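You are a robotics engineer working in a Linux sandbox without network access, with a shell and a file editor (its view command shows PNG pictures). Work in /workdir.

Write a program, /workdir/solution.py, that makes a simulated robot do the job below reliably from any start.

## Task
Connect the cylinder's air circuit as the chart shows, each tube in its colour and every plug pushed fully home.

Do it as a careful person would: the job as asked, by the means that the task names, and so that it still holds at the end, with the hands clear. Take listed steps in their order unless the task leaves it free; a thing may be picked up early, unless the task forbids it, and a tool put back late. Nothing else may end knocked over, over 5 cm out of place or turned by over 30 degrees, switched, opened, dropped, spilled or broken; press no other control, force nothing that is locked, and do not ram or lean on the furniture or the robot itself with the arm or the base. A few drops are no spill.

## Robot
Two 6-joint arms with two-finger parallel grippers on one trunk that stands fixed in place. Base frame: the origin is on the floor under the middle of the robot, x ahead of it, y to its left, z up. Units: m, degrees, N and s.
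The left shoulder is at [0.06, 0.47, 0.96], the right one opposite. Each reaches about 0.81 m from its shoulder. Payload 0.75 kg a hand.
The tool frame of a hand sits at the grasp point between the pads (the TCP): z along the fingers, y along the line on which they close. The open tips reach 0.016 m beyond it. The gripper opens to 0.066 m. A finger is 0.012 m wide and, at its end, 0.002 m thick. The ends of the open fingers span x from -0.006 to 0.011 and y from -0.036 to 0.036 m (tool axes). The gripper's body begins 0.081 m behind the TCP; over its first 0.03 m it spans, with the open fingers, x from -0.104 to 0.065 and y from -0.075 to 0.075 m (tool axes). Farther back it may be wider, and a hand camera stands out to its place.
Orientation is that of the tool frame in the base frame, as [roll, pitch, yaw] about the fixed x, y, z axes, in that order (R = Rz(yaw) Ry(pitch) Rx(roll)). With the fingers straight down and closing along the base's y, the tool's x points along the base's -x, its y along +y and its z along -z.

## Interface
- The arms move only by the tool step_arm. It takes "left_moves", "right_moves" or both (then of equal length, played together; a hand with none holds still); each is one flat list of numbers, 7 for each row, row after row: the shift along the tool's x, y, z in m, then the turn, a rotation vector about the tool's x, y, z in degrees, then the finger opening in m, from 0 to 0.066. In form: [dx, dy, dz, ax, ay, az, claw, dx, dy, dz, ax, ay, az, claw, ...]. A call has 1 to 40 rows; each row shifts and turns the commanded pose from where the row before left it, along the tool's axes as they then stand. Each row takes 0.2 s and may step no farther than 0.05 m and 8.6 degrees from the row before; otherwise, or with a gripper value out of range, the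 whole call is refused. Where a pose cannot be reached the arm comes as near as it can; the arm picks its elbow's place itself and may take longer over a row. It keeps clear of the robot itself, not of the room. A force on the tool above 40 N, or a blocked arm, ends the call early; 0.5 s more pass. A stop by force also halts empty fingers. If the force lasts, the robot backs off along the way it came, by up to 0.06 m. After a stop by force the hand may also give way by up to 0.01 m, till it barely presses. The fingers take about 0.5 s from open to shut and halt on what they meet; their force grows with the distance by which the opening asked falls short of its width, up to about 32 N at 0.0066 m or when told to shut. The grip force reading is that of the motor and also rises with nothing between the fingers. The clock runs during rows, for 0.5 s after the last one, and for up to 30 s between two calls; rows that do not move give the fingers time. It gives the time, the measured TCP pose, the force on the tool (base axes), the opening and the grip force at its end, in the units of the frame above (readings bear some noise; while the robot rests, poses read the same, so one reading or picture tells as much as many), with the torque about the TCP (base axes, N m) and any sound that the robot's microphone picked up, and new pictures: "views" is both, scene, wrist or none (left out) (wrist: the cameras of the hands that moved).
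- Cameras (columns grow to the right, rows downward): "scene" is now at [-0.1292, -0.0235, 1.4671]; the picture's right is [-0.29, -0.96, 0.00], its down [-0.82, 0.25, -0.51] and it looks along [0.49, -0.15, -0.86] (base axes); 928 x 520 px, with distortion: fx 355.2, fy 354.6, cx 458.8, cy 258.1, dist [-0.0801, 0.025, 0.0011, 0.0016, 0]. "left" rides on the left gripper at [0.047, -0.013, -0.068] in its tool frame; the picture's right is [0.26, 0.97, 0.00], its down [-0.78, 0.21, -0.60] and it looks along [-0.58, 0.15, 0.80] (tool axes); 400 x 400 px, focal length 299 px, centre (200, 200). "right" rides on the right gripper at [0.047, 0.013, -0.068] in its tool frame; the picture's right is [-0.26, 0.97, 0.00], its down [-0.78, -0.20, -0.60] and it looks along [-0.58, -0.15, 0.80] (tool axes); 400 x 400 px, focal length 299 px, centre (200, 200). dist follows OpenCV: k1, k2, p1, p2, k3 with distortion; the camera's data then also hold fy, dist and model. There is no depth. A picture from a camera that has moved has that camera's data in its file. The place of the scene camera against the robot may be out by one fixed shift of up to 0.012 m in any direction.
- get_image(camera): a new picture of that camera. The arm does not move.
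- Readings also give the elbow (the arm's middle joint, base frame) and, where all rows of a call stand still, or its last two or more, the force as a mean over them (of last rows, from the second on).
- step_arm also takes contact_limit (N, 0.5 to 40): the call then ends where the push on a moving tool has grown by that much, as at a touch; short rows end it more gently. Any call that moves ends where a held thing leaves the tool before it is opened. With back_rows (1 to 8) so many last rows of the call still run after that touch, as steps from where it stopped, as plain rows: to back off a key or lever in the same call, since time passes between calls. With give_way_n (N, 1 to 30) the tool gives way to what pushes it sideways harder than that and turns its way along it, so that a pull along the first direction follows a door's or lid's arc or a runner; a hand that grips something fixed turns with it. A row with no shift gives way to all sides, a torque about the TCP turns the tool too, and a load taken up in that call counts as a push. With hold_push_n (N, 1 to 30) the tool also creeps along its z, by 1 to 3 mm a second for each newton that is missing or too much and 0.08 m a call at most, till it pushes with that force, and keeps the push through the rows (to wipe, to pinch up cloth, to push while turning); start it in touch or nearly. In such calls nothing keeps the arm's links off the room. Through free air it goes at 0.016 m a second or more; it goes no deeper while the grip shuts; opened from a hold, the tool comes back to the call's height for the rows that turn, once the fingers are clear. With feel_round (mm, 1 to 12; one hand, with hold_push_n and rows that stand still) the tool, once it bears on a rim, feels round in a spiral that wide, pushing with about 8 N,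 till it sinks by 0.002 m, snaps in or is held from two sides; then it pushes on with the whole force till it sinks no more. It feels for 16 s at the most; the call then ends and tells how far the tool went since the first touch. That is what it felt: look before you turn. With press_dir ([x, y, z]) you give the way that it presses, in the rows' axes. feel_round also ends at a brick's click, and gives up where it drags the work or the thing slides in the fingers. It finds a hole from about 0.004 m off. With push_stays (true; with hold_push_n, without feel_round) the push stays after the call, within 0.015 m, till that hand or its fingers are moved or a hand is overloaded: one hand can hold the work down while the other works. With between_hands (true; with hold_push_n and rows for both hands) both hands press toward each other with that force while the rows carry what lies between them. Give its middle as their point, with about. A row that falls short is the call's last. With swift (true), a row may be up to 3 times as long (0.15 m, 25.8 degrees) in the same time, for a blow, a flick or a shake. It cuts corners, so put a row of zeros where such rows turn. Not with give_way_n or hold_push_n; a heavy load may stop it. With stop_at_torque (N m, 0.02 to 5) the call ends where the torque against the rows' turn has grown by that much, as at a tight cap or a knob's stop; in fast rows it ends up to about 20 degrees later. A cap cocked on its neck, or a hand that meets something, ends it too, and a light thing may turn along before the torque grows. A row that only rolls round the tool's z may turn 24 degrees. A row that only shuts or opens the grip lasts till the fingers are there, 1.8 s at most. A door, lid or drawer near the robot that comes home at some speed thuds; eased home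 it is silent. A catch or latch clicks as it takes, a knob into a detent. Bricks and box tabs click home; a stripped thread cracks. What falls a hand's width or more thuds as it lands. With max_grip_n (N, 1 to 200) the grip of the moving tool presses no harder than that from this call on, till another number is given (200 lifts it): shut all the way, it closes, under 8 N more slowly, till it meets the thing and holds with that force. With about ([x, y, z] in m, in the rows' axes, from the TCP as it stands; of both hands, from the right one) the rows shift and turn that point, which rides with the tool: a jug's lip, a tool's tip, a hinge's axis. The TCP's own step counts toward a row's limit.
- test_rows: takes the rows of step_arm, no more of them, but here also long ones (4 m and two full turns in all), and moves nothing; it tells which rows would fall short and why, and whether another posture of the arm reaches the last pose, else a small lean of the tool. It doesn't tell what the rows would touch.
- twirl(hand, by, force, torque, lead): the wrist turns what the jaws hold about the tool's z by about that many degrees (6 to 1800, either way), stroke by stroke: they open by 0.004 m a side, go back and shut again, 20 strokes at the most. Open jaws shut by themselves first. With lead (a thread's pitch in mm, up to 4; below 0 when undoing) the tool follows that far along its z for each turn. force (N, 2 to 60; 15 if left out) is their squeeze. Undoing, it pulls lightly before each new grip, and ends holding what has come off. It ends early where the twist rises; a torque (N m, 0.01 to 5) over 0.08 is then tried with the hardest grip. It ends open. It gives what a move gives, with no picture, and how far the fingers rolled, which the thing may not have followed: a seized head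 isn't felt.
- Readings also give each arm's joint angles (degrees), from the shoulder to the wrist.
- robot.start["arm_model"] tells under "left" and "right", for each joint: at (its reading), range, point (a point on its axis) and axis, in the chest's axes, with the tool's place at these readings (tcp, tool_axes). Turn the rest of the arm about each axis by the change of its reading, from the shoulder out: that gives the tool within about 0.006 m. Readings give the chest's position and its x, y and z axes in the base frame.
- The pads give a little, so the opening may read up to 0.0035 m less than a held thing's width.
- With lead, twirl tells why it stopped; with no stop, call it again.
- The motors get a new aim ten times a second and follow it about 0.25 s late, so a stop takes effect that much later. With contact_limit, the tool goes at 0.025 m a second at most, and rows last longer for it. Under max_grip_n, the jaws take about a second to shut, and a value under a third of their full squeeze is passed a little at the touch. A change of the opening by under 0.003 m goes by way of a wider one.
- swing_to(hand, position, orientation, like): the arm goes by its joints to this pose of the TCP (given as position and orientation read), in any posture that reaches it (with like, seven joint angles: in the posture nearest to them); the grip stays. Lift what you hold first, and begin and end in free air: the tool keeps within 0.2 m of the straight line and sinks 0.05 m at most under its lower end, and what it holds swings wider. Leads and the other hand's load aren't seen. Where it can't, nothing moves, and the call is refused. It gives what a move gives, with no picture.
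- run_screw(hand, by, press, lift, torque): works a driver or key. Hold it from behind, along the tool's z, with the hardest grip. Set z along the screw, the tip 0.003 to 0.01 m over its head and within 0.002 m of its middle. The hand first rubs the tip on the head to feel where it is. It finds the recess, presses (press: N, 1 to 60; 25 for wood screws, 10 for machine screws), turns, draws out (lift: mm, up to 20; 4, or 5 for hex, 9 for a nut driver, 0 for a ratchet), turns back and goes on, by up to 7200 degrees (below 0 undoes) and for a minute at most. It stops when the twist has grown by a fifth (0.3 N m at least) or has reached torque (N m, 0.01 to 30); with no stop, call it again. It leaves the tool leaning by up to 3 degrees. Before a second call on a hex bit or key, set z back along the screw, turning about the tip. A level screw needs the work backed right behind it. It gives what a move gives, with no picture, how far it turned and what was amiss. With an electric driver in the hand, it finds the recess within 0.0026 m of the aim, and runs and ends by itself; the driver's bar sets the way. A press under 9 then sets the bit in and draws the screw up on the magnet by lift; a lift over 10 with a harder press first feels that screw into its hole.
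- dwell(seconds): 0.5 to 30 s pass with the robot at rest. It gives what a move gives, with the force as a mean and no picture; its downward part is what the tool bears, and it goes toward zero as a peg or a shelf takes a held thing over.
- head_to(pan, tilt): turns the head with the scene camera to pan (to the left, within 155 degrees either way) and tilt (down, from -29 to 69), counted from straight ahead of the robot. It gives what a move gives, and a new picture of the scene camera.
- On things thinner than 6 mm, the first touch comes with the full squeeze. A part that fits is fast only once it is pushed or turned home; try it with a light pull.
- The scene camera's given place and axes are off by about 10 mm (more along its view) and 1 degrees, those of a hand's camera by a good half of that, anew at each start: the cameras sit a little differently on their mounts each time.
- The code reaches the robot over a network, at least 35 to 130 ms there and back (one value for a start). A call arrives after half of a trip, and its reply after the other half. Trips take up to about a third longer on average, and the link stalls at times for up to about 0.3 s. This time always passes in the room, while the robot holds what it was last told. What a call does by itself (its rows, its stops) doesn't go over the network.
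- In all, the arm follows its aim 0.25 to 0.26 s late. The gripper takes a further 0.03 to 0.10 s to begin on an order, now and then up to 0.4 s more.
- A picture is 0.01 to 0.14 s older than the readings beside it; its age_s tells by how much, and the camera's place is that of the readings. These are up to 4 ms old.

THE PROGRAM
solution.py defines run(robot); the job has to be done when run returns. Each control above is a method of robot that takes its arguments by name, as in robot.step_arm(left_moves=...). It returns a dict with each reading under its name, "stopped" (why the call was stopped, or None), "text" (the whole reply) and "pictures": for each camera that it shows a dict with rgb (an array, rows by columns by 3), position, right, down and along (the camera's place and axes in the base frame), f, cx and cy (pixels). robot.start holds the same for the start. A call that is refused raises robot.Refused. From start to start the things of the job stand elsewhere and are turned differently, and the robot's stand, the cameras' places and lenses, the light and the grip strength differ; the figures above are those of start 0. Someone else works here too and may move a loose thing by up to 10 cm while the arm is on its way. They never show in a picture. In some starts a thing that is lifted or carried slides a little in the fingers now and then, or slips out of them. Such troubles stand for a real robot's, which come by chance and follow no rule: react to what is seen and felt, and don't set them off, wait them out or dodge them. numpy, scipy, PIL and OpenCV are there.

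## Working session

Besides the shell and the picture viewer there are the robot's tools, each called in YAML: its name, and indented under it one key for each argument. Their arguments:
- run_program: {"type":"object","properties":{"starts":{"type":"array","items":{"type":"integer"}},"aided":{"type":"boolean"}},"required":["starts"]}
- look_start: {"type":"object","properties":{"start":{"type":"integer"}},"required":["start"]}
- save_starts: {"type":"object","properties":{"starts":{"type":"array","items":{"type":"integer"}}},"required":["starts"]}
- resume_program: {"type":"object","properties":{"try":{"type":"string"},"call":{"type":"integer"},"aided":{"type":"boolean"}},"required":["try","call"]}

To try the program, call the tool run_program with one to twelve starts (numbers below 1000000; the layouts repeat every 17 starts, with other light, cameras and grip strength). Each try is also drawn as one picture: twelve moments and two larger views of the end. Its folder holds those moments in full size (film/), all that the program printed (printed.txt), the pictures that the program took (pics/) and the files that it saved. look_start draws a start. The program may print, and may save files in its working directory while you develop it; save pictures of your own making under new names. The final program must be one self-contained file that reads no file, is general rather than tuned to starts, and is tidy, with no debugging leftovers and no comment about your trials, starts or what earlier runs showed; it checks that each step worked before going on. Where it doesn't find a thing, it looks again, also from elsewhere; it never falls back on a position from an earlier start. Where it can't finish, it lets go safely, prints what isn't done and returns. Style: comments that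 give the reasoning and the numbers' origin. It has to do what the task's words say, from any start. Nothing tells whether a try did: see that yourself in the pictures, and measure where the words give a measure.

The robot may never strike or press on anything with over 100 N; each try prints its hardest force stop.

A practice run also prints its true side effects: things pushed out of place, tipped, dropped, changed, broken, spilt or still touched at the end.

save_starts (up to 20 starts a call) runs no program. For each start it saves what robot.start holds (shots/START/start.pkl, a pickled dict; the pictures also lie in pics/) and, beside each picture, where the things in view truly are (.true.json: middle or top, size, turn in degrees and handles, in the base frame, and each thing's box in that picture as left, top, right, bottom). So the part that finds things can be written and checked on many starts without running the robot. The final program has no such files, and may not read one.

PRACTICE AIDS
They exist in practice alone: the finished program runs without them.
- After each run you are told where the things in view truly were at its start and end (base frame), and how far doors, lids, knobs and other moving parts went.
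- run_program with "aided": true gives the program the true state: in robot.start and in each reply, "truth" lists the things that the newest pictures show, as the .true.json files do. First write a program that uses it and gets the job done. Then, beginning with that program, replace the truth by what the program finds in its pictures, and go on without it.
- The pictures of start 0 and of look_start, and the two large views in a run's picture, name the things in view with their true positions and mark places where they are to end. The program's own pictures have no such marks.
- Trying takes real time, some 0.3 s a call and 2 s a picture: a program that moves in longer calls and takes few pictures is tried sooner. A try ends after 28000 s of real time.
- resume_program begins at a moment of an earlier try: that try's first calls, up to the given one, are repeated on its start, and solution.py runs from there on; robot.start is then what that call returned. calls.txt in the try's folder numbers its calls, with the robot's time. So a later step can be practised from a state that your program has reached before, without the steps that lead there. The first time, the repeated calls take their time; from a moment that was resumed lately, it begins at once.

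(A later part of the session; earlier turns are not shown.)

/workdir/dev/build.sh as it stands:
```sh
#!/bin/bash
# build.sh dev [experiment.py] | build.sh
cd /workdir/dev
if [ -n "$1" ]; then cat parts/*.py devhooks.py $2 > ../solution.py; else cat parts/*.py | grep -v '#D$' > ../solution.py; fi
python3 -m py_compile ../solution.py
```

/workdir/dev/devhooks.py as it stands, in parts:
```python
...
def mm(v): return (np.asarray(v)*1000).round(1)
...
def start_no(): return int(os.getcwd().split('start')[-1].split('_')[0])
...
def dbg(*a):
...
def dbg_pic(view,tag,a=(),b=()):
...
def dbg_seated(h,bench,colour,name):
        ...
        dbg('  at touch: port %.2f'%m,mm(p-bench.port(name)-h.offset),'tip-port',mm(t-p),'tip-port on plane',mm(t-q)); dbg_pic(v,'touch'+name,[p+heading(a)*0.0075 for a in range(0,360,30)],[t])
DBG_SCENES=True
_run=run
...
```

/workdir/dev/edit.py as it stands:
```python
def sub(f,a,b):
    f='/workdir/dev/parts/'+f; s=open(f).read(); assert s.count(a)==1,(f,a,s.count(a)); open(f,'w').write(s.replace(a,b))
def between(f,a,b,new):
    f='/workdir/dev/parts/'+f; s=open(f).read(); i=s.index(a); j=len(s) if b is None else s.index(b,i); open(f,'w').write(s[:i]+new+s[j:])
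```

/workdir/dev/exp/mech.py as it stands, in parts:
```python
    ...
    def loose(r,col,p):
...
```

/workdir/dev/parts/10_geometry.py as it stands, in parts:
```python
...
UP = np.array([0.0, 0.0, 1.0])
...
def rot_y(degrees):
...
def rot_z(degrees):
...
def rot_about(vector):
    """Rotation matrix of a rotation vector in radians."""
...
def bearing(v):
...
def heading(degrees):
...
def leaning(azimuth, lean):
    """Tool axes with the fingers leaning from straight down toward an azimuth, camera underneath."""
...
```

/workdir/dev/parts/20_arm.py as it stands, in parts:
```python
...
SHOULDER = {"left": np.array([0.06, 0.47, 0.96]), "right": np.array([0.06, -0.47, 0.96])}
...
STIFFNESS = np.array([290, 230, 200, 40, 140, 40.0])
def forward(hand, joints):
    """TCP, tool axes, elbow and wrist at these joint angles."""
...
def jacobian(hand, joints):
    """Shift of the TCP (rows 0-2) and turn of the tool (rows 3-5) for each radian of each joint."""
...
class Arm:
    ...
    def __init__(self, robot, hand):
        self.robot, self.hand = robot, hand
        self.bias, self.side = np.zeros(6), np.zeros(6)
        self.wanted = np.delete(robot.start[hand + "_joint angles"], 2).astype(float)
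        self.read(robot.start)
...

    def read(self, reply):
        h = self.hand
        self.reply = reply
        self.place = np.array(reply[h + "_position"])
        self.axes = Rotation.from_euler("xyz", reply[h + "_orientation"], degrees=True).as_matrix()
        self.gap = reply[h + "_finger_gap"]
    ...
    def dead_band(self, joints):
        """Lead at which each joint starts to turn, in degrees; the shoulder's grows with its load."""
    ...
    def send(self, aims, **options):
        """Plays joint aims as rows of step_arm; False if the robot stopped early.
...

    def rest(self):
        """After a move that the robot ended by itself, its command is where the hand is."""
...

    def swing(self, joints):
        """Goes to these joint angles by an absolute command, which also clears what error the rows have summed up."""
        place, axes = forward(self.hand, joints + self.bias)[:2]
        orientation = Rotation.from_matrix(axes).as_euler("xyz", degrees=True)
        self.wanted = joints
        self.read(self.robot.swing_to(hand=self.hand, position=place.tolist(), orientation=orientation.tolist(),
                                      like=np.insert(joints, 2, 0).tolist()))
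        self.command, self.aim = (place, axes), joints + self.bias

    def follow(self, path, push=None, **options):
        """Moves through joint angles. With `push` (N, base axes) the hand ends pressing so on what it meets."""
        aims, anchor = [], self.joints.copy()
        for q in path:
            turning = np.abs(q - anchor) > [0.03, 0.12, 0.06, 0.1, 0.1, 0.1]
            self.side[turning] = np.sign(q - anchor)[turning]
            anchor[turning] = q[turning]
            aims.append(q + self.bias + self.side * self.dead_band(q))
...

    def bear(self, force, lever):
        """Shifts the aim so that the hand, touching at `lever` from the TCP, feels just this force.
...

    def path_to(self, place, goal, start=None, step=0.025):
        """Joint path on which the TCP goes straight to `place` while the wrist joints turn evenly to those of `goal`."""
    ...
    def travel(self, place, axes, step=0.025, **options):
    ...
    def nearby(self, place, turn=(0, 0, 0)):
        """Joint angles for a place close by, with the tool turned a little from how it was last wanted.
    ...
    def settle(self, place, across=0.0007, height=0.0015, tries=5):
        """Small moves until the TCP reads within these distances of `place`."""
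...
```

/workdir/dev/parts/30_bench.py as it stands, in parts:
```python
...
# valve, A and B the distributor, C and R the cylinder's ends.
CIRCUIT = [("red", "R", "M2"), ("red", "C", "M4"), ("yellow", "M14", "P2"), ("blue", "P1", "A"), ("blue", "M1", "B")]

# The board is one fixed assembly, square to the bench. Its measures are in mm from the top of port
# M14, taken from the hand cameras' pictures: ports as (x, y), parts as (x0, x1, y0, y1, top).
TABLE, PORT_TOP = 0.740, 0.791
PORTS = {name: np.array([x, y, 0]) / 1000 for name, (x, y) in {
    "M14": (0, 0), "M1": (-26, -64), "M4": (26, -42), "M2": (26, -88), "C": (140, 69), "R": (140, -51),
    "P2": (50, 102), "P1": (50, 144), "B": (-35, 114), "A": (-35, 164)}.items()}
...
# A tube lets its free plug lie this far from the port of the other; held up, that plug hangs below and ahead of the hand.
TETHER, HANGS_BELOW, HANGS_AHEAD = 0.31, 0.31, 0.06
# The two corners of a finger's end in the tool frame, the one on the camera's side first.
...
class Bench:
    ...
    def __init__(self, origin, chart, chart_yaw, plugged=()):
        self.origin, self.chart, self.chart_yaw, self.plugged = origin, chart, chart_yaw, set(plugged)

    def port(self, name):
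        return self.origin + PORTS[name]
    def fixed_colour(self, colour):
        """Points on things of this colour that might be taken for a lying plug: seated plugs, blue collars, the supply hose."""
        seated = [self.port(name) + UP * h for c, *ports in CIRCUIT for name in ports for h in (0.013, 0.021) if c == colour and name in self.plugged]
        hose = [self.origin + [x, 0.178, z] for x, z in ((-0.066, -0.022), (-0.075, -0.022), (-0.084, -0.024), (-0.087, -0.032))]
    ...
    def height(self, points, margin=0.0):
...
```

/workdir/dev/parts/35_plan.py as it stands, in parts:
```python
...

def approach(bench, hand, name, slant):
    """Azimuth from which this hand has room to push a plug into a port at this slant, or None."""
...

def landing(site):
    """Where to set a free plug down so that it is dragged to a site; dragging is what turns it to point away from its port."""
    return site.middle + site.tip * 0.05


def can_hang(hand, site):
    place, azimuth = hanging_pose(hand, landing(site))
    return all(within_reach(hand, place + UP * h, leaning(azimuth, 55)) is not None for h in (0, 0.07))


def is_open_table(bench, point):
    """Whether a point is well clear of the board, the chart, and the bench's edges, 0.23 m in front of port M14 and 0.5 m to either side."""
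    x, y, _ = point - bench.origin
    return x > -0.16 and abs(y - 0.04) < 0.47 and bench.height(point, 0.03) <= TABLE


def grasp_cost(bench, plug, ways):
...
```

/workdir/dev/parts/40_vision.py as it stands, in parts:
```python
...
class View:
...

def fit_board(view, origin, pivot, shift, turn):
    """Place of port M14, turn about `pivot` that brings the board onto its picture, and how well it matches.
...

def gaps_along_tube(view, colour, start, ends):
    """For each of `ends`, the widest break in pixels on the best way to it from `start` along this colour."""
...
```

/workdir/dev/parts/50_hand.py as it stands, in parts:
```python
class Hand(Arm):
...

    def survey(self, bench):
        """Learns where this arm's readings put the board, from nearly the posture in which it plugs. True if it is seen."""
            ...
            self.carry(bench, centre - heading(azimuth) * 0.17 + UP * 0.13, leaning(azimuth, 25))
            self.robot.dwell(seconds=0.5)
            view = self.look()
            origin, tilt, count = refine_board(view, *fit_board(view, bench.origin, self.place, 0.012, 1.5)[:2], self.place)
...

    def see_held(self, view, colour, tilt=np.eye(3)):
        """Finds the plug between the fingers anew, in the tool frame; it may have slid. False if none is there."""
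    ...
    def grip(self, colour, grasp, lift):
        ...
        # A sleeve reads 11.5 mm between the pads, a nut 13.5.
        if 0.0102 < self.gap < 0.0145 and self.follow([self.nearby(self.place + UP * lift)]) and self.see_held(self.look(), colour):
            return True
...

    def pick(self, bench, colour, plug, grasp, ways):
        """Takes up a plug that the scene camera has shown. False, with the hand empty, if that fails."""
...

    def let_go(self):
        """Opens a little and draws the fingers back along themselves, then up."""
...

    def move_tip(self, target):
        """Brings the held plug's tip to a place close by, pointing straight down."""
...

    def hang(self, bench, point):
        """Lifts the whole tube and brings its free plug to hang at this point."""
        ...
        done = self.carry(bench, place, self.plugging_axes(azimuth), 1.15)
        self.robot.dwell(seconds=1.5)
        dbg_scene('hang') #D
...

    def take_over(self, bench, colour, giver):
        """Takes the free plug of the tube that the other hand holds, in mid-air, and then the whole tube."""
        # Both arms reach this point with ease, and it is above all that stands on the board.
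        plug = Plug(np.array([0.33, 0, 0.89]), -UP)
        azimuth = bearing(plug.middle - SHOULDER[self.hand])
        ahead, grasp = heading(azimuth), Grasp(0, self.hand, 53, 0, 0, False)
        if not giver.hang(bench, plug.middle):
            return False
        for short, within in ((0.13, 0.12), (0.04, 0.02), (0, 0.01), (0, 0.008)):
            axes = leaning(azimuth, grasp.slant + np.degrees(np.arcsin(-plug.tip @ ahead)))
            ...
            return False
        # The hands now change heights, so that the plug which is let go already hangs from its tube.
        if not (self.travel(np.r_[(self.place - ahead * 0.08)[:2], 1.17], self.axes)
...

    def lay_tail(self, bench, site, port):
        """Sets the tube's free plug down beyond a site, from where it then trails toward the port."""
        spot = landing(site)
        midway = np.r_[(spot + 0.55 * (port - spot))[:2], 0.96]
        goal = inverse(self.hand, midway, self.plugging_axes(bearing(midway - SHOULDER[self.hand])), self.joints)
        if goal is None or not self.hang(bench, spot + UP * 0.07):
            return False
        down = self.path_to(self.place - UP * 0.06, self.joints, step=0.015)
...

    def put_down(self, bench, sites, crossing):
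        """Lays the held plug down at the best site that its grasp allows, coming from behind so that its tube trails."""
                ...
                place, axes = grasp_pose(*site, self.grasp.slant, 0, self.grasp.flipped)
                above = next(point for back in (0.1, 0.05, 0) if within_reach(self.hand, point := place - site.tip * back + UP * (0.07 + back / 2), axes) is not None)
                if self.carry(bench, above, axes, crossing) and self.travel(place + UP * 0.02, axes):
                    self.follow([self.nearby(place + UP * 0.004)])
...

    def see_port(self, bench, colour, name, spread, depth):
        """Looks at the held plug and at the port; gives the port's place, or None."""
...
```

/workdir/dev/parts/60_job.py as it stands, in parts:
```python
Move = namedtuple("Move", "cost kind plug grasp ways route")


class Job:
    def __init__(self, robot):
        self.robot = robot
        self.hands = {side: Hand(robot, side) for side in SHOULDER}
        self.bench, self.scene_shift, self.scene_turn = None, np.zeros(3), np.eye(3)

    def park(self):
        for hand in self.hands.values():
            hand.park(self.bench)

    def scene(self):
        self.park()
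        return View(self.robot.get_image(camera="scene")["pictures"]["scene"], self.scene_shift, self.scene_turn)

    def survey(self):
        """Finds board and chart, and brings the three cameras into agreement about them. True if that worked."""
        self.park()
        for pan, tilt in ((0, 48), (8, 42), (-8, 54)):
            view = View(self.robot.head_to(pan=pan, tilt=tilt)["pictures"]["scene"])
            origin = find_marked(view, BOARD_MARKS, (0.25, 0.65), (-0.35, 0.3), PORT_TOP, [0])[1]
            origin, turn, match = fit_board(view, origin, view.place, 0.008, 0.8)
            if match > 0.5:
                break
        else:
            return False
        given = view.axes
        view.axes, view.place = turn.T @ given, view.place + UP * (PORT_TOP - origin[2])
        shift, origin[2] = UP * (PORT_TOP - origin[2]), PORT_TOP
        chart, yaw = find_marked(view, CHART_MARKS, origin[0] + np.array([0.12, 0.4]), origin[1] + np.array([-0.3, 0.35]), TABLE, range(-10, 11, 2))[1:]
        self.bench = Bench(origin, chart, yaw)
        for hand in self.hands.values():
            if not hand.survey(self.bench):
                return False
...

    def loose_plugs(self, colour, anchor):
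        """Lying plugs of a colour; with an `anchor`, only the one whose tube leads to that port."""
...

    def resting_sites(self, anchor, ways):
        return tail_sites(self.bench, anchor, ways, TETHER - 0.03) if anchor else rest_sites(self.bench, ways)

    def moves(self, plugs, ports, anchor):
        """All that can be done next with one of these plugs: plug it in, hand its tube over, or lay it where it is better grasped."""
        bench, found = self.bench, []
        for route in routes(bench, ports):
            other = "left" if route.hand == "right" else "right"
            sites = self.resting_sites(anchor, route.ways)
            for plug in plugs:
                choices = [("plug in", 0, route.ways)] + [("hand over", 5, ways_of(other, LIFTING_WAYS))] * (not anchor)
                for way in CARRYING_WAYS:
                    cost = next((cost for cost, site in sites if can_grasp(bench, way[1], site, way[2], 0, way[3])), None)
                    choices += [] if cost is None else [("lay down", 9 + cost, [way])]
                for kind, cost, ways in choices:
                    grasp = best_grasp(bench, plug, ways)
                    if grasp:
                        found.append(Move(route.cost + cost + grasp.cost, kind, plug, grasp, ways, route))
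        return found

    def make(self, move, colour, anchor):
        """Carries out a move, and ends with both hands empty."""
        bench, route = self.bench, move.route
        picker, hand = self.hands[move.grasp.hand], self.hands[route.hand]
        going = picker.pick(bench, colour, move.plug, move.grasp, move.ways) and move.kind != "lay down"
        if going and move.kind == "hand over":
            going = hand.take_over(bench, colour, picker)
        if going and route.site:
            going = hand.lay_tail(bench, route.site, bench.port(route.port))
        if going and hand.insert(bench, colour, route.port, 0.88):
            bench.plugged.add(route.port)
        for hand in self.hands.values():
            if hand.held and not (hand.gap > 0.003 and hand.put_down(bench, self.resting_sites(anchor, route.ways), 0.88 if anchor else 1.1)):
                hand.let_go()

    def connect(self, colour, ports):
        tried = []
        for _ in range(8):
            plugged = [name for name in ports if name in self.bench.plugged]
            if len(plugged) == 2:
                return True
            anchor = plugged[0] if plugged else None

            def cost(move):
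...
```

View /tmp/m.png

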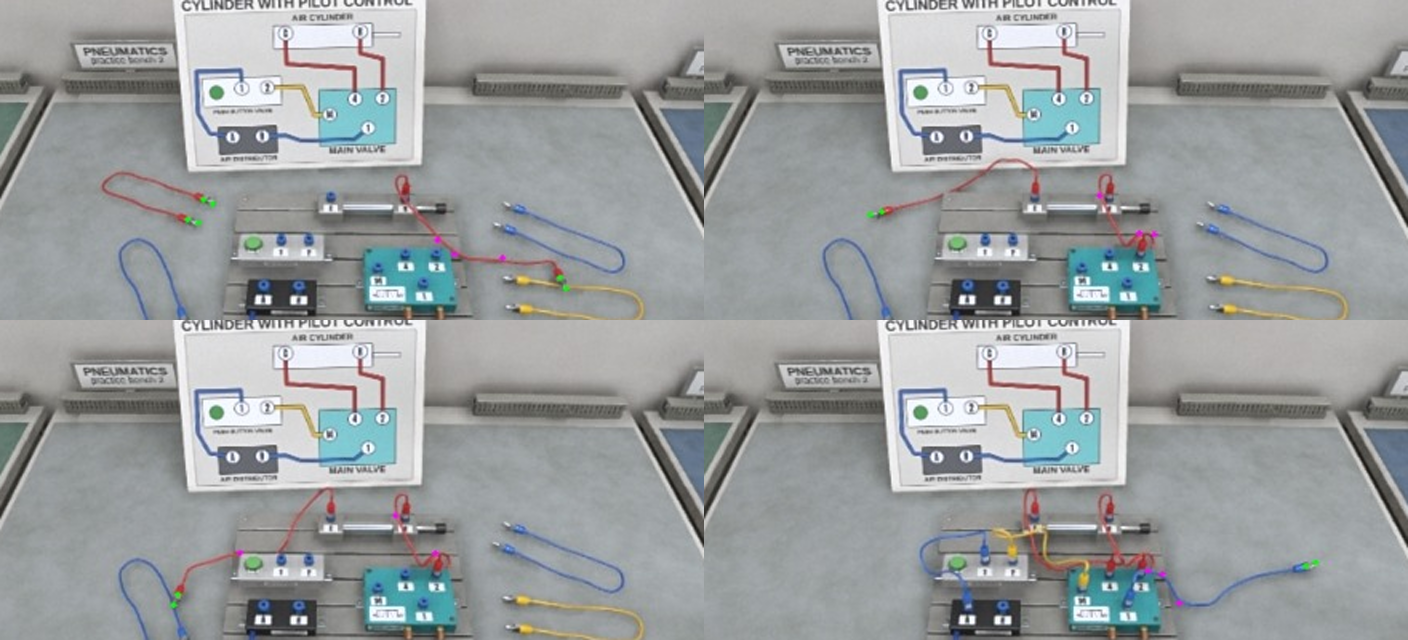

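```bash
cd /workdir/dev; cp -r parts /tmp/parts_020; python3 - <<'E'
from edit import *
sub('20_arm.py','''        self.bias, self.side = np.zeros(6), np.zeros(6)
''','''        self.bias, self.side, self.sounds = np.zeros(6), np.zeros(6), []
''')
sub('20_arm.py','''        self.reply = reply
''','''        self.reply = reply
        self.sounds += [sound for sound in ("snap", "pop") if sound in str(reply.get("heard"))]
''')
sub('20_arm.py','''    def rest(self):''','''    def wait(self, seconds):
        self.read(self.robot.dwell(seconds=seconds))

    def rest(self):''')
between('20_arm.py','    def swing(self','    def follow(','''    def swing(self, joints):
        """Goes to these joint angles by an absolute command, which also clears what error the rows have summed up."""
        place, axes = forward(self.hand, joints + self.bias)[:2]
        orientation = Rotation.from_matrix(axes).as_euler("xyz", degrees=True)
        try:
            reply = self.robot.swing_to(hand=self.hand, position=place.tolist(), orientation=orientation.tolist(),
                                        like=np.insert(joints, 2, 0).tolist())
        except self.robot.Refused:
            return
        self.wanted = joints
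        self.read(reply)
        self.command, self.aim = (place, axes), joints + self.bias
        if reply["stopped"]:
            self.rest()

''')
between('20_arm.py','    def bear(self','    def path_to(','''    def bear(self, upward, lever, sway=0.0):
        """Shifts the aim so that the hand, touching at `lever` from the TCP, is pushed up with this force beyond friction.

        The arm is far stiffer along its reach than up and down, so an aim that merely lies lower would
        also push sideways. Friction still leaves some 8 N of side force unknown; a sideways push
        of `sway` N that goes round twice passes through the point where there is none.
        """
        j = jacobian(self.hand, self.joints)

        def lead(force, moment):
            return np.degrees(j.T @ np.r_[force, moment] / STIFFNESS)

        turning = np.linalg.solve(j[:3, :3], -UP) * np.sign(upward)
        friction = np.r_[np.tanh(2 * turning), 0, 0, 0] * self.dead_band(self.joints)
        centre = self.aim + friction + lead(self.force - UP * upward, self.moment - np.cross(lever, UP * upward))
        reach = rot_z(bearing(self.place - SHOULDER[self.hand]))
        circle = [reach @ (heading(60 * i) * [1, 0.6, 0]) * sway * min(1, i / 2, (14 - i) / 3) for i in range(15 if sway else 1)]
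        return self.send([centre + lead(force, np.cross(lever, force)) for force in circle])

''')
sub('30_bench.py','0.31, 0.31, 0.06','0.31, 0.33, 0.06')
between('35_plan.py','def landing(site)','def is_open_table','''def landing(site):
    """Where to set a free plug down so that it is dragged to a site; dragging is what turns it to point away from its port."""
    return site.middle + site.tip * 0.05


def over_landing(site):
    """Where the free plug hangs before it comes down aslant, so that it topples with its tip away from the port."""
    return landing(site) + site.tip * 0.035 + UP * 0.045


def can_hang(hand, site):
    place, azimuth = hanging_pose(hand, over_landing(site))
    return all(within_reach(hand, place + UP * h, leaning(azimuth, 55)) is not None for h in (-0.03, 0.02))


''')
sub('50_hand.py','''            self.robot.dwell(seconds=0.5)
''','''            self.wait(0.5)
''')
sub('50_hand.py','self.robot.dwell(seconds=1.5)','self.wait(2)')
between('50_hand.py','    def pick(self','    def let_go(','''    def inspect(self, bench, colour, plug, grasp):
        """Looks at a lying plug from above its grasp; gives it as this hand sees it, or None."""
        place, axes = grasp_pose(plug.middle, rot_z(grasp.swing) @ plug.tip, grasp.slant, grasp.roll, grasp.flipped)
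        self.opening = 0.05
        return find_near(self.look(), colour, bench, plug, 0.035, UP) if self.carry(bench, place + UP * 0.07, axes, 0.95) else None

    def pick(self, bench, colour, plug, grasp):
        """Takes up a plug that this hand has inspected. False, with the hand empty, if that fails."""
        def pose():
            return grasp_pose(plug.middle, rot_z(grasp.swing) @ plug.tip, grasp.slant, grasp.roll, grasp.flipped)

        self.opening = GRASP_OPENING
        place, axes = pose()
        plug = self.travel(place + UP * 0.02, axes) and find_near(self.look(), colour, bench, plug, 0.015, UP)
        if not plug:
            return False
        place = pose()[0]
        self.settle(place + UP * 0.009, 0.001, 0.003)
        self.follow([self.nearby(place)], push=np.zeros(3))
        if self.place[2] > place[2] + 0.001 and self.force[2] < 8:
            self.follow([self.nearby(place)], push=-2 * UP)
        dbg('  down', mm(self.place - place), self.force) #D
        return self.grip(colour, grasp, 0.025)

    def take_upright(self, bench, colour, plug, azimuth, slant, stages):
        """Grips a plug that hangs or stands tip down. `stages` are distances to look from, each with how far off the plug may then be."""
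        ahead = heading(azimuth)
        for stage, (short, within) in enumerate(stages):
            axes = leaning(azimuth, slant + np.degrees(np.arcsin(-plug.tip @ ahead)))
            place = plug.middle - axes @ seat(slant)[0] + (UP * 0.3 - ahead) * short
            if not (self.travel(place, self.tilt @ axes, 0.015) if stage else self.carry(bench, place, self.tilt @ axes)):
                return False
            # A hanging plug may still swing, so it has to be seen twice in one place.
            for look in range(6):
                before, plug = plug, find_near(self.look(self.tilt), colour, bench, plug, max(within / (1 + look), 0.012), ahead)
                if not plug or plug.tip[2] > -0.7:
                    return False
                if look and np.linalg.norm(plug.middle - before.middle) < 0.002 + short / 20:
                    break
                self.wait(0.8)
        self.settle(plug.middle - self.tilt.T @ self.axes @ seat(slant)[0], 0.001, 0.001)
        return self.grip(colour, Grasp(0, self.hand, slant, 0, 0, False), 0)

''')
sub('50_hand.py','''        if 0.0102 < self.gap < 0.0145 and self.follow([self.nearby(self.place + UP * lift)]) and self.see_held(self.look(), colour):''',
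'''        if 0.0102 < self.gap < 0.0145 and (not lift or self.follow([self.nearby(self.place + UP * lift)])) and self.see_held(self.look(), colour):''')
between('50_hand.py','    def move_tip(self','    def hang(','''    def plugging_axes(self, azimuth, dip=0):
        """Tool axes with the held plug pointing down, or the hand dipped from that by some degrees."""
        return self.tilt @ leaning(azimuth, np.degrees(np.arctan2(self.held.tip[0], self.held.tip[2])) - dip)

''')
between('50_hand.py','    def take_over(self','        # The hands now','''    def take_over(self, bench, colour, giver):
        """Takes the free plug of the tube that the other hand holds, in mid-air, and then the whole tube."""
        # Both arms reach this point with ease, and it is above all that stands on the board.
        plug = Plug(np.array([0.33, 0, 0.88]), -UP)
        azimuth = bearing(plug.middle - SHOULDER[self.hand])
        ahead = heading(azimuth)
        if not (giver.hang(bench, plug.middle) and self.take_upright(bench, colour, plug, azimuth, 53, ((0.13, 0.12), (0.04, 0.025), (0, 0.012)))):
            return False
''')
between('50_hand.py','    def lay_tail(self','    def put_down(','''    def lay_tail(self, bench, site, port):
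        """Sets the tube's free plug down beyond a site, from where it then trails toward the port."""
        midway = np.r_[(0.45 * landing(site) + 0.55 * port)[:2], 0.96]
        axes = self.plugging_axes(bearing(midway - SHOULDER[self.hand]))
        return self.hang(bench, over_landing(site)) and self.travel(midway, axes, 0.015)

''')
sub('50_hand.py','''                above = next(point for back in (0.1, 0.05, 0) if within_reach(self.hand, point := place - site.tip * back + UP * (0.07 + back / 2), axes) is not None)
''','''                starts = [place - site.tip * back + UP * (0.07 + back / 2) for back in (0.1, 0.05, 0)]
                above = next((point for point in starts if within_reach(self.hand, point, axes) is not None), starts[-1])
''')
between('50_hand.py','    def see_port(self',None,'''    def lookout(self, bench, name, azimuth, step, row):
        """Place of the held plug's tip, and dip of the hand, to see a port from a `step` off it (ahead, left, up).

        The tip keeps above whatever stands there. The hand dips until the port is at least `row` pixels inside the picture.
        """
        point = bench.port(name) + rot_z(azimuth) @ step
        point[2] = max(point[2], bench.height(point, 0.012) + 0.006)
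        for dip in range(0, 25, 3):
            axes = self.tilt.T @ self.plugging_axes(azimuth, dip)
            camera = point + axes @ (self.mount[0] + self.mount[1] @ self.shift - self.held.middle - self.held.tip * TIP)
            _, down, along = (bench.port(name) - camera) @ axes @ self.mount[1]
            if down / along > (row - 200) / 299:
                break
        return point + self.offset, dip

    def move_tip(self, azimuth, target, dip):
        """Brings the held plug's tip to a place close by, pointing straight down but for the hand's dip."""
        turn = np.cross(self.tilt.T @ self.axes @ self.held.tip, rot_z(azimuth) @ rot_y(dip) @ -UP)
        lever = rot_about(turn) @ (self.tip_place() - self.place)
        return self.follow([self.nearby(target - lever, turn)])

    def see_port(self, bench, colour, name, spread, depth, least):
        """Looks at the held plug and at the port, and corrects the board's offset by it. False if either is not seen."""
        view = self.look(self.tilt)
        if not self.see_held(view, colour, self.tilt):
            return False
        port, match = fit_port(view, bench.port(name) + self.offset, spread, depth)
        dbg('  port', name, '%.2f' % match, mm(port - bench.port(name) - self.offset), 'tip', mm(self.tip_place() - port), 'tilt', (mm(self.tilt.T @ self.axes @ self.held.tip)[:2] * 0.057).round(1)) #D
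        dbg_pic(view, 'port' + name, [port + heading(a) * 0.0075 for a in range(0, 360, 30)], [self.tip_place()]) #D
        if match > least:
            self.offset = port - bench.port(name)
        return match > least

    def insert(self, bench, colour, name):
        """Pushes the held plug into a port and lets go, which makes the port plugged or doubtful. Else it keeps the plug."""
        azimuth = approach(bench, self.hand, name, self.grasp.slant)
        # From right above, the port lies on the picture's border. So it is measured from behind and beside, where
        # it shows whole next to the plug. A tube may hang in the way, so each attempt looks from another side.
        for aside, least in ((0.013, 0.33), (-0.016, 0.3), (0.022, 0.22), (0, 0.2)) if azimuth is not None else ():
            point, dip = self.lookout(bench, name, azimuth, [-0.035, aside * self.outward, 0.018], 65)
            axes = self.plugging_axes(azimuth, dip)
            if not self.carry(bench, point - self.tilt.T @ axes @ (self.held.middle + self.held.tip * TIP), axes, 0.86):
                return
            if (self.see_port(bench, colour, name, 0.006, 0.008, least)
                    and self.move_tip(azimuth, *self.lookout(bench, name, azimuth, [-0.018, aside * self.outward, 0.007], 40))
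                    and self.see_port(bench, colour, name, 0.002, 0.004, least)
                    and self.move_tip(azimuth, bench.port(name) + self.offset + UP * 0.006, 0)):
                self.see_port(bench, colour, name, 0.0015, 0.0002, 0.3)
                if self.find_bore(bench.port(name) + self.offset) and self.push_home(bench, name):
                    dbg_seated(self, bench, colour, name) #D
                    self.let_go()
                    return
            if self.gap < 0.009:
                return

    def find_bore(self, port):
        """From just above a port, lowers the held plug's stem into its bore. False, with the hand raised again, if it is missed."""
        lever = self.tip_place() - self.place
        self.settle(port + UP * 0.004 - lever)
        self.sounds = [sound for sound in self.sounds if sound != "snap"]
        dbg('  settled', mm(self.tip_place() - port)) #D
        self.follow([self.nearby(port - UP * 0.006 - lever)], push=np.zeros(3))
        dbg('  touch', mm(self.tip_place() - port), self.force) #D
        rim = max(self.tip_place()[2], port[2] - 0.001)
        if self.tip_place()[2] > port[2] - 0.004:
            moves = {self.hand + "_moves": [0, 0, 0, 0, 0, 0, self.opening] * 5}
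            self.read(self.robot.step_arm(**moves, hold_push_n=5, feel_round=4, press_dir=(-UP @ self.command[1]).tolist()))
            self.rest()
            dbg('  felt', mm(self.tip_place() - port), self.force, (self.reply['stopped'] or '')[28:60]) #D
        # The collar is 7.5 mm in radius: what sinks farther out than that has slid down beside it.
        if self.tip_place()[2] < rim - 0.003 and np.hypot(*(self.tip_place() - port)[:2]) < 0.007:
            return True
        self.draw_up()
        return False

    def draw_up(self):
        """Pulls the held plug up, rocking it, until it is clear of a bore. False if it stays fast."""
        lever, low = self.tip_place() - self.place, self.place[2]
        for force in (3, 6, 9, 12):
            self.bear(-force, lever, 6)
            dbg('  pull', force, mm(self.place[2] - low), (self.force @ rot_z(bearing(self.axes[:, 2]))).round(1)) #D
            if self.place[2] > low + 0.012:
                self.wanted = self.joints
                return self.follow([self.nearby(np.r_[self.place[:2], low + 0.04])])
        return False

    def push_home(self, bench, name):
        """Pushes the held plug, which stands in a bore, until it snaps. False if it had to be drawn out again.

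        One that neither snaps nor comes out is doubtful. Doing so again in a new grip shows that it is latched.
        """
        lever = self.tip_place() - self.place
        sway = 9 * ((len(bench.plugged) + start_no()) % 3 > 0) #D
        for force in (6, 9, 12, 15, 18, 21, 24):
            if "snap" not in self.sounds:
                self.bear(force, lever, 9 if force > 16 else sway)
                dbg('  bear', force, sway, mm(self.tip_place() - bench.port(name) - self.offset), (self.force @ rot_z(bearing(self.axes[:, 2]))).round(1)) #D
        if "snap" not in self.sounds and self.draw_up():
            return False
        self.bear(0, lever)
        self.wanted = self.joints
        bench.doubtful = set() if "snap" in self.sounds or name in bench.doubtful else {name}
        bench.plugged.add(name)
        return True

    def push_again(self, bench, colour, name):
        """Grips a plug that stands in a port and pushes it home. False if it is not in the port afterwards."""
        bench.plugged.discard(name)
        plug = Plug(bench.port(name) + self.offset + UP * (TIP - STEM + 0.002), -UP)
        self.opening, self.sounds = GRASP_OPENING, []
        if not (self.take_upright(bench, colour, plug, approach(bench, self.hand, name, 55), 55, ((0.035, 0.02), (0.01, 0.012)))
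                and self.push_home(bench, name)):
            return False
        self.let_go()
        return True


''')
sub('30_bench.py','''        self.origin, self.chart, self.chart_yaw, self.plugged = origin, chart, chart_yaw, set(plugged)
''','''        self.origin, self.chart, self.chart_yaw, self.plugged = origin, chart, chart_yaw, set(plugged)
        self.doubtful = set()
''')
E
```

```text
(no output)
```

```bash
cd /workdir/dev; python3 - <<'E'
from edit import *
sub('20_arm.py','''        self.bias, self.side, self.sounds = np.zeros(6), np.zeros(6), []
''','''        self.bias, self.side = np.zeros(6), np.zeros(6)
        # A plug snaps as it latches, and pops if it is torn out again.
        self.snapped = self.popped = False
''')
sub('20_arm.py','''        self.sounds += [sound for sound in ("snap", "pop") if sound in str(reply.get("heard"))]
''','''        self.snapped |= "snap" in str(reply.get("heard"))
        self.popped |= "pop" in str(reply.get("heard"))
''')
sub('50_hand.py','''        self.sounds = [sound for sound in self.sounds if sound != "snap"]
''','''        self.snapped = False
''')
between('50_hand.py','    def push_home(self',None,'''    def push_home(self):
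        """Pushes the held plug, which stands in a bore, until it snaps. If it does not, draws it out. True if it stays in."""
        lever = self.tip_place() - self.place
        z0 = self.place.copy(); self.pushes = getattr(self, 'pushes', start_no()) + 1; sway = 9 * (self.pushes % 3 > 0) #D
        for force in (6, 9, 12, 15, 18, 21, 24):
            if not self.snapped:
                self.bear(force, lever, 9 if force > 16 else sway)
                dbg('  bear', force, sway, mm((self.place - z0) @ rot_z(bearing(self.axes[:, 2]))), (self.force @ rot_z(bearing(self.axes[:, 2]))).round(1)) #D
        if not self.snapped and self.draw_up():
            return False
        self.bear(0, lever)
        self.wanted = self.joints
        return True

    def push_again(self, bench, colour, name, slant):
        """Grips a doubtful plug where it stands. If it now snaps, or again cannot be drawn out, it is home."""
        plug = Plug(bench.port(name) + self.offset + UP * (TIP - STEM + 0.002), -UP)
        self.opening, self.snapped = GRASP_OPENING, False
        if self.take_upright(bench, colour, plug, approach(bench, self.hand, name, slant), slant, ((0.035, 0.02), (0.01, 0.012))):
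            if self.push_home():
                bench.plugged.add(name)
                self.let_go()
            else:
                self.insert(bench, colour, name)


''')
sub('50_hand.py','''                if self.find_bore(bench.port(name) + self.offset) and self.push_home(bench, name):
                    dbg_seated(self, bench, colour, name) #D
                    self.let_go()
                    return
            if self.gap < 0.009:
                return
''','''                stays = self.find_bore(bench.port(name) + self.offset) and self.push_home()
                if stays or self.gap < 0.003:
                    dbg_seated(self, bench, colour, name) #D
                    (bench.plugged if self.snapped else bench.doubtful).add(name)
                    self.let_go()
                    return
            if self.gap < 0.008:
                return
''')
sub('50_hand.py','''approach(bench, self.hand, name, self.grasp.slant)
''','''approach(bench, self.hand, name, max(self.grasp.slant, self.slant() - 5))
''')
sub('50_hand.py','''    def plugging_axes(self''','''    def slant(self):
        return np.degrees(np.arctan2(self.held.tip[0], self.held.tip[2]))

    def plugging_axes(self''')
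sub('50_hand.py','''leaning(azimuth, np.degrees(np.arctan2(self.held.tip[0], self.held.tip[2])) - dip)''','leaning(azimuth, self.slant() - dip)')
sub('50_hand.py','''            return grasp_pose(plug.middle, rot_z(grasp.swing) @ plug.tip, grasp.slant, grasp.roll, grasp.flipped)

        self.opening = GRASP''','''            # Following a tip that is raised by more than 5 degrees would bring the gripper's motor down on the table.
            tip = unit(heading(bearing(plug.tip) + grasp.swing) + UP * np.clip(plug.tip[2], -0.26, 0.09))
            return grasp_pose(plug.middle, tip, grasp.slant, grasp.roll, grasp.flipped)

        self.opening = GRASP''')
sub('30_bench.py','''("blue", "M1", "B")]
''','''("blue", "M1", "B")]
PORT_COLOUR = {name: colour for colour, *ports in CIRCUIT for name in ports}
''')
sub('30_bench.py','''for c, *ports in CIRCUIT for name in ports for h in (0.013, 0.021) if c == colour and name in self.plugged]''','''for name in self.plugged for h in (0.013, 0.021) if PORT_COLOUR[name] == colour]''')
sub('30_bench.py','''        self.doubtful = set()
''','''        # Ports in which a plug may stand without being latched.
        self.doubtful = set()
''')
sub('40_vision.py','def gaps_along_tube(','''def stands_in(view, bench, name):
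    """How much of the right colour shows where a port's plug would have its sleeve, give or take 3 mm."""
    nudges = np.array([(x, y, 0) for x in (-0.003, 0, 0.003) for y in (-0.003, 0, 0.003)])
    sleeve = bench.port(name) + [(0, y, h) for y in (-0.003, 0, 0.003) for h in (0.014, 0.018, 0.022)]
    return view.sample(view.share(PORT_COLOUR[name]), sleeve + nudges[:, None]).mean(1).max()


def gaps_along_tube(''')
sub('50_hand.py','''    def see_held(self''','''    def look_over(self, bench, spot):
        """A view of the bench round a spot, in the board's frame, from this arm's side."""
        azimuth = bearing(spot - SHOULDER[self.hand])
        self.carry(bench, spot - heading(azimuth) * 0.16 + UP * 0.18, leaning(azimuth, 5))
        view = self.look(self.tilt)
        view.place = view.place - self.offset
        return view

    def see_held(self''')
between('60_job.py','Move = ','    def survey(','''Move = namedtuple("Move", "cost kind plug grasp ways route")


class Job:
    def __init__(self, robot):
        self.robot = robot
        self.hands = {side: Hand(robot, side) for side in SHOULDER}
        self.bench, self.scene_shift, self.scene_turn = None, np.zeros(3), np.eye(3)
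        # The moves made so far, the plugs as the hands' cameras saw them, the places where those saw
        # none, and for each colour where its plugs lay before the present tube was taken up.
        self.tried, self.inspected, self.absent, self.lay_before = [], [], [], {}

    def park(self):
        for hand in self.hands.values():
            hand.park(self.bench)

    def scene(self):
        """A view of the whole bench. The chart stands loose, so it is found anew each time."""
        self.park()
        view = View(self.robot.get_image(camera="scene")["pictures"]["scene"], self.scene_shift, self.scene_turn)
        match, *chart = find_chart(view, self.bench.origin)
        dbg('chart %.2f' % match, mm(chart[0] - self.bench.origin), chart[1], *['%s %.2f' % (n + '*' * (n in self.bench.plugged), stands_in(view, self.bench, n)) for n in PORTS]) #D
        if match > 0.2:
            self.bench.chart, self.bench.chart_yaw = chart
        return view

    def views(self):
        """The scene camera's view and then, for as long as more are asked for, the hands' views from either side."""
        yield self.scene()
        for hand in self.hands.values():
            for aside in (0.05, 0.28):
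                yield hand.look_over(self.bench, self.bench.origin + [0.05, 0.04 + aside * hand.outward, 0])
            hand.park(self.bench)

''')
sub('60_job.py','''find_marked(view, CHART_MARKS, origin[0] + np.array([0.12, 0.4]), origin[1] + np.array([-0.3, 0.35]), TABLE, range(-10, 11, 2))[1:]''','find_chart(view, origin)[1:]')
sub('40_vision.py','def fit_board(','''def find_chart(view, origin):
    """Match, foot and yaw of the chart, which stands behind the board."""
    return find_marked(view, CHART_MARKS, origin[0] + np.array([0.12, 0.42]), origin[1] + np.array([-0.3, 0.35]), TABLE, range(-12, 13, 2))


def fit_board(''')
between('60_job.py','    def loose_plugs(','    def resting_sites','''    def loose_plugs(self, view, colour, anchor):
        """What may be lying plugs of a colour, as (doubt, plug); with an `anchor`, of the tube that is plugged in there.

        Doubts count like the costs of moves. Loops of tube over the board can match nearly as well as a plug.
        """
        bench, found = self.bench, []
        for match, plug in find_lying(view, colour, bench):
            if match > 0.45 and len(found) < 6 and np.all(np.abs(plug.middle - bench.origin - [0.03, 0.04, 0])[:2] < [0.29, 0.55]):
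                doubt = 30 * max(0.64 - match, 0) + 5 * (bench.height(plug.middle) > TABLE)
                doubt += 10 * sum(np.linalg.norm(plug.middle - place) < 0.012 for place in self.absent)
                found.append((doubt, Plug(plug.middle, next((seen.tip for seen in reversed(self.inspected) if lie_alike(seen, plug)), plug.tip))))
        dbg_pic(view, 'scene_' + colour, [p.middle + p.tip * d for c, p in found for d in (0, 0.02) if c < 4], [p.middle for c, p in found if c >= 4]) #D
        if not anchor:
            self.lay_before[colour] = [plug for _, plug in found]
            return found
        found = [(doubt, plug) for doubt, plug in found if np.linalg.norm(plug.middle - bench.port(anchor)) < TETHER + 0.06]
        if sum(c == colour and name not in bench.plugged for name, c in PORT_COLOUR.items()) > 1:
            # Another tube of this colour is still loose. Its plugs lie as they lay, and no line of colour leads to them.
            found = [(doubt, plug) for doubt, plug in found if not any(lie_alike(plug, old) for old in self.lay_before.get(colour, ()))]
            gaps = gaps_along_tube(view, colour, bench.port(anchor) + UP * 0.02, [plug.middle - plug.tip * 0.01 for _, plug in found])
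            found = [(doubt + 2 * gap, plug) for gap, (doubt, plug) in zip(gaps, found)]
        return found

''')
between('60_job.py','    def moves(',None,'''    def moves(self, plugs, ports, anchor):
        """All that can be done next with one of these plugs: plug it in, hand its tube over, or lay it where it is better grasped."""
        bench, found = self.bench, []
        for route in routes(bench, ports):
            other = "left" if route.hand == "right" else "right"
            sites = self.resting_sites(anchor, route.ways)
            choices = [("plug in", 0, route.ways)] + [("hand over", 5, ways_of(other, LIFTING_WAYS))] * (not anchor)
            for way in CARRYING_WAYS:
                cost = next((cost for cost, site in sites if can_grasp(bench, way[1], site, way[2], 0, way[3])), None)
                choices += [] if cost is None else [("lay down", 9 + cost, [way])]
            for doubt, plug in plugs:
                for kind, cost, ways in choices:
                    grasp = best_grasp(bench, plug, ways)
                    if grasp:
                        found.append(Move(doubt + route.cost + cost + grasp.cost, kind, plug, grasp, ways, route))
        return found

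    def setback(self, move):
        """What was tried before, and so has not brought this plug home, gives way to something else; most of all at the same place."""
        return sum(1 + 4 * lie_alike(old.plug, move.plug) for old in self.tried
                   if (old.kind, old.grasp.hand, old.route.port) == (move.kind, move.grasp.hand, move.route.port))

    def make(self, move, colour):
        """Carries out a move as far as it goes well."""
        bench, route = self.bench, move.route
        picker, hand = self.hands[move.grasp.hand], self.hands[route.hand]
        seen = picker.inspect(bench, colour, move.plug, move.grasp)
        if not seen:
            self.absent.append(move.plug.middle)
            return
        # The scene camera tells best how far the plug lies from the board, the hand's camera how it is turned.
        self.inspected.append(Plug(move.plug.middle, heading(bearing(seen.tip))))
        grasp = best_grasp(bench, self.inspected[-1], [way for way in ways_of(picker.hand, move.ways) if way[3] == move.grasp.flipped])
        grasp = grasp or (move.grasp if angle_between(self.inspected[-1].tip, move.plug.tip) < 5 else None)
        dbg('  grasp', grasp and tuple(grasp[1:])) #D
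        if not grasp or not picker.pick(bench, colour, seen, grasp) or move.kind == "lay down":
            return
        if move.kind == "hand over" and not hand.take_over(bench, colour, picker):
            return
        if not route.site or hand.lay_tail(bench, route.site, bench.port(route.port)):
            hand.insert(bench, colour, route.port)

    def empty_hands(self, ports, ways):
        """Lays a plug that is still held where it is well grasped in one of these ways."""
        anchor = next((name for name in ports if name in self.bench.plugged), None)
        for hand in self.hands.values():
            if hand.held and not (hand.gap > 0.003 and hand.put_down(self.bench, self.resting_sites(anchor, ways), 0.88 if anchor else 1.1)):
                hand.let_go()

    def advance(self, colour, ports):
        """One step toward connecting a tube. It begins and ends with empty hands."""
        bench = self.bench
        anchor = next((name for name in ports if name in bench.plugged), None)
        for name in bench.doubtful & set(ports):
            bench.doubtful.discard(name)
            bench.plugged.discard(name)
            ways = plugging_ways(bench, name)
            dbg('RECHECK', name, ways[:1]) #D
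            if ways:
                _, side, slant, _ = min(ways)
                self.park()
                self.hands[side].push_again(bench, colour, name, slant)
                self.empty_hands(ports, ways)
            return
        for view in self.views():
            plugs = self.loose_plugs(view, colour, anchor)
            dbg('scene', colour, *['%.1f (%d,%d) %d;' % (c, *mm(p.middle - bench.origin)[:2], bearing(p.tip)) for c, p in plugs]) #D
            move = min(self.moves(plugs, ports, anchor), key=lambda move: move.cost + self.setback(move), default=None)
            if move:
                dbg('MOVE', colour, move.kind, move.route.hand, move.route.port, '%.1f' % move.cost, tuple(move.grasp[1:]), mm(move.plug.middle - bench.origin), move.route.site and (mm(move.route.site.middle - bench.origin)[:2], round(bearing(move.route.site.tip)))) #D
                self.tried.append(move)
                self.park()
                self.make(move, colour)
                self.empty_hands(ports, move.route.ways)
                return
        view = self.scene()
        bench.doubtful |= {name for name in ports if name not in bench.plugged and stands_in(view, bench, name) > 0.5}

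    def check_pops(self, ports):
        """After a pop, doubts the plugs that no longer show in their ports, or else those of the tube that was handled."""
        if any(hand.popped for hand in self.hands.values()):
            bench, view = self.bench, self.scene()
            bench.doubtful |= {name for name in bench.plugged if stands_in(view, bench, name) < 0.4} or bench.plugged & set(ports)
            for hand in self.hands.values():
                hand.popped = False

    def unfinished(self):
        return [tube for tube in CIRCUIT if not set(tube[1:]) <= self.bench.plugged - self.bench.doubtful]

    def connect_all(self):
        """Works on the first tube that is not done. A tube takes two steps if all goes well, and is given up after 16."""
        steps = dict.fromkeys(CIRCUIT, 0)
        while tube := next((tube for tube in self.unfinished() if steps[tube] < 16), None):
            steps[tube] += 1
            self.advance(tube[0], tube[1:])
            self.check_pops(tube[1:])


def run(robot):
    job = Job(robot)
    if not job.survey():
        print("Not done: the board was not found, so no tube is connected.")
        return
    job.connect_all()
    job.park()
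    for colour, *ports in job.unfinished():
        print(f"Not done: the {colour} tube between {ports[0]} and {ports[1]}.")
''')
sub('35_plan.py','def approach(','''def lie_alike(a, b):
    """Whether two sightings are of one plug that has not moved, within the scene camera's scatter."""
    return np.linalg.norm(a.middle - b.middle) < 0.012 and angle_between(a.tip, b.tip) < 30


def approach(''')
E
sed -i 's/^DBG_SCENES=True/DBG_SCENES=False/' devhooks.py; ./build.sh dev; python3 - <<'E'
import sys; sys.path.insert(0,'/workdir/dev')
import ast,builtins
src=open('/workdir/solution.py').read(); t=ast.parse(src)
names={n.id for n in ast.walk(t) if isinstance(n,ast.Name) and isinstance(n.ctx,ast.Load)}
defs={n.id for n in ast.walk(t) if isinstance(n,ast.Name) and isinstance(n.ctx,ast.Store)}|{n.name for n in ast.walk(t) if isinstance(n,(ast.FunctionDef,ast.ClassDef))}|{a.arg for n in ast.walk(t) if isinstance(n,ast.arguments) for a in n.args+[n.vararg,n.kwarg] if a}|{(a.asname or a.name) for n in ast.walk(t) if isinstance(n,(ast.Import,ast.ImportFrom)) for a in n.names}
print(names-defs-set(dir(builtins)))
E
```

```text
set()
```

```bash
cd /workdir/dev; cat > names.py <<'E'
import ast,builtins
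src=open('/workdir/solution.py').read(); t=ast.parse(src)
names={n.id for n in ast.walk(t) if isinstance(n,ast.Name) and isinstance(n.ctx,ast.Load)}
defs={n.id for n in ast.walk(t) if isinstance(n,ast.Name) and isinstance(n.ctx,ast.Store)}|{n.name for n in ast.walk(t) if isinstance(n,(ast.FunctionDef,ast.ClassDef))}|{a.arg for n in ast.walk(t) if isinstance(n,ast.arguments) for a in n.args+[n.vararg,n.kwarg] if a}|{(a.asname or a.name) for n in ast.walk(t) if isinstance(n,(ast.Import,ast.ImportFrom)) for a in n.names}|{n.name for n in ast.walk(t) if isinstance(n,ast.ExceptHandler)}
attrs={n.attr for n in ast.walk(t) if isinstance(n,ast.Attribute)}
top={n.name for n in ast.walk(t) if isinstance(n,(ast.FunctionDef,ast.ClassDef))}|{x.id for n in t.body if isinstance(n,ast.Assign) for g in n.targets for x in ast.walk(g) if isinstance(x,ast.Name)}
print('undefined',names-defs-set(dir(builtins)),'unused',top-names-attrs)
E
python3 - <<'E'
from edit import *
sub('50_hand.py','''        if self.tip_place()[2] < rim - 0.003 and np.hypot''','''        if self.snapped or self.tip_place()[2] < rim - 0.003 and np.hypot''')
E
./build.sh dev; python3 names.py
```

```text
undefined set() unused {'LOG', 'M14S', 'said', 'dbg_touch', '__getattr__', 'dump_pics', 'snap'}
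```

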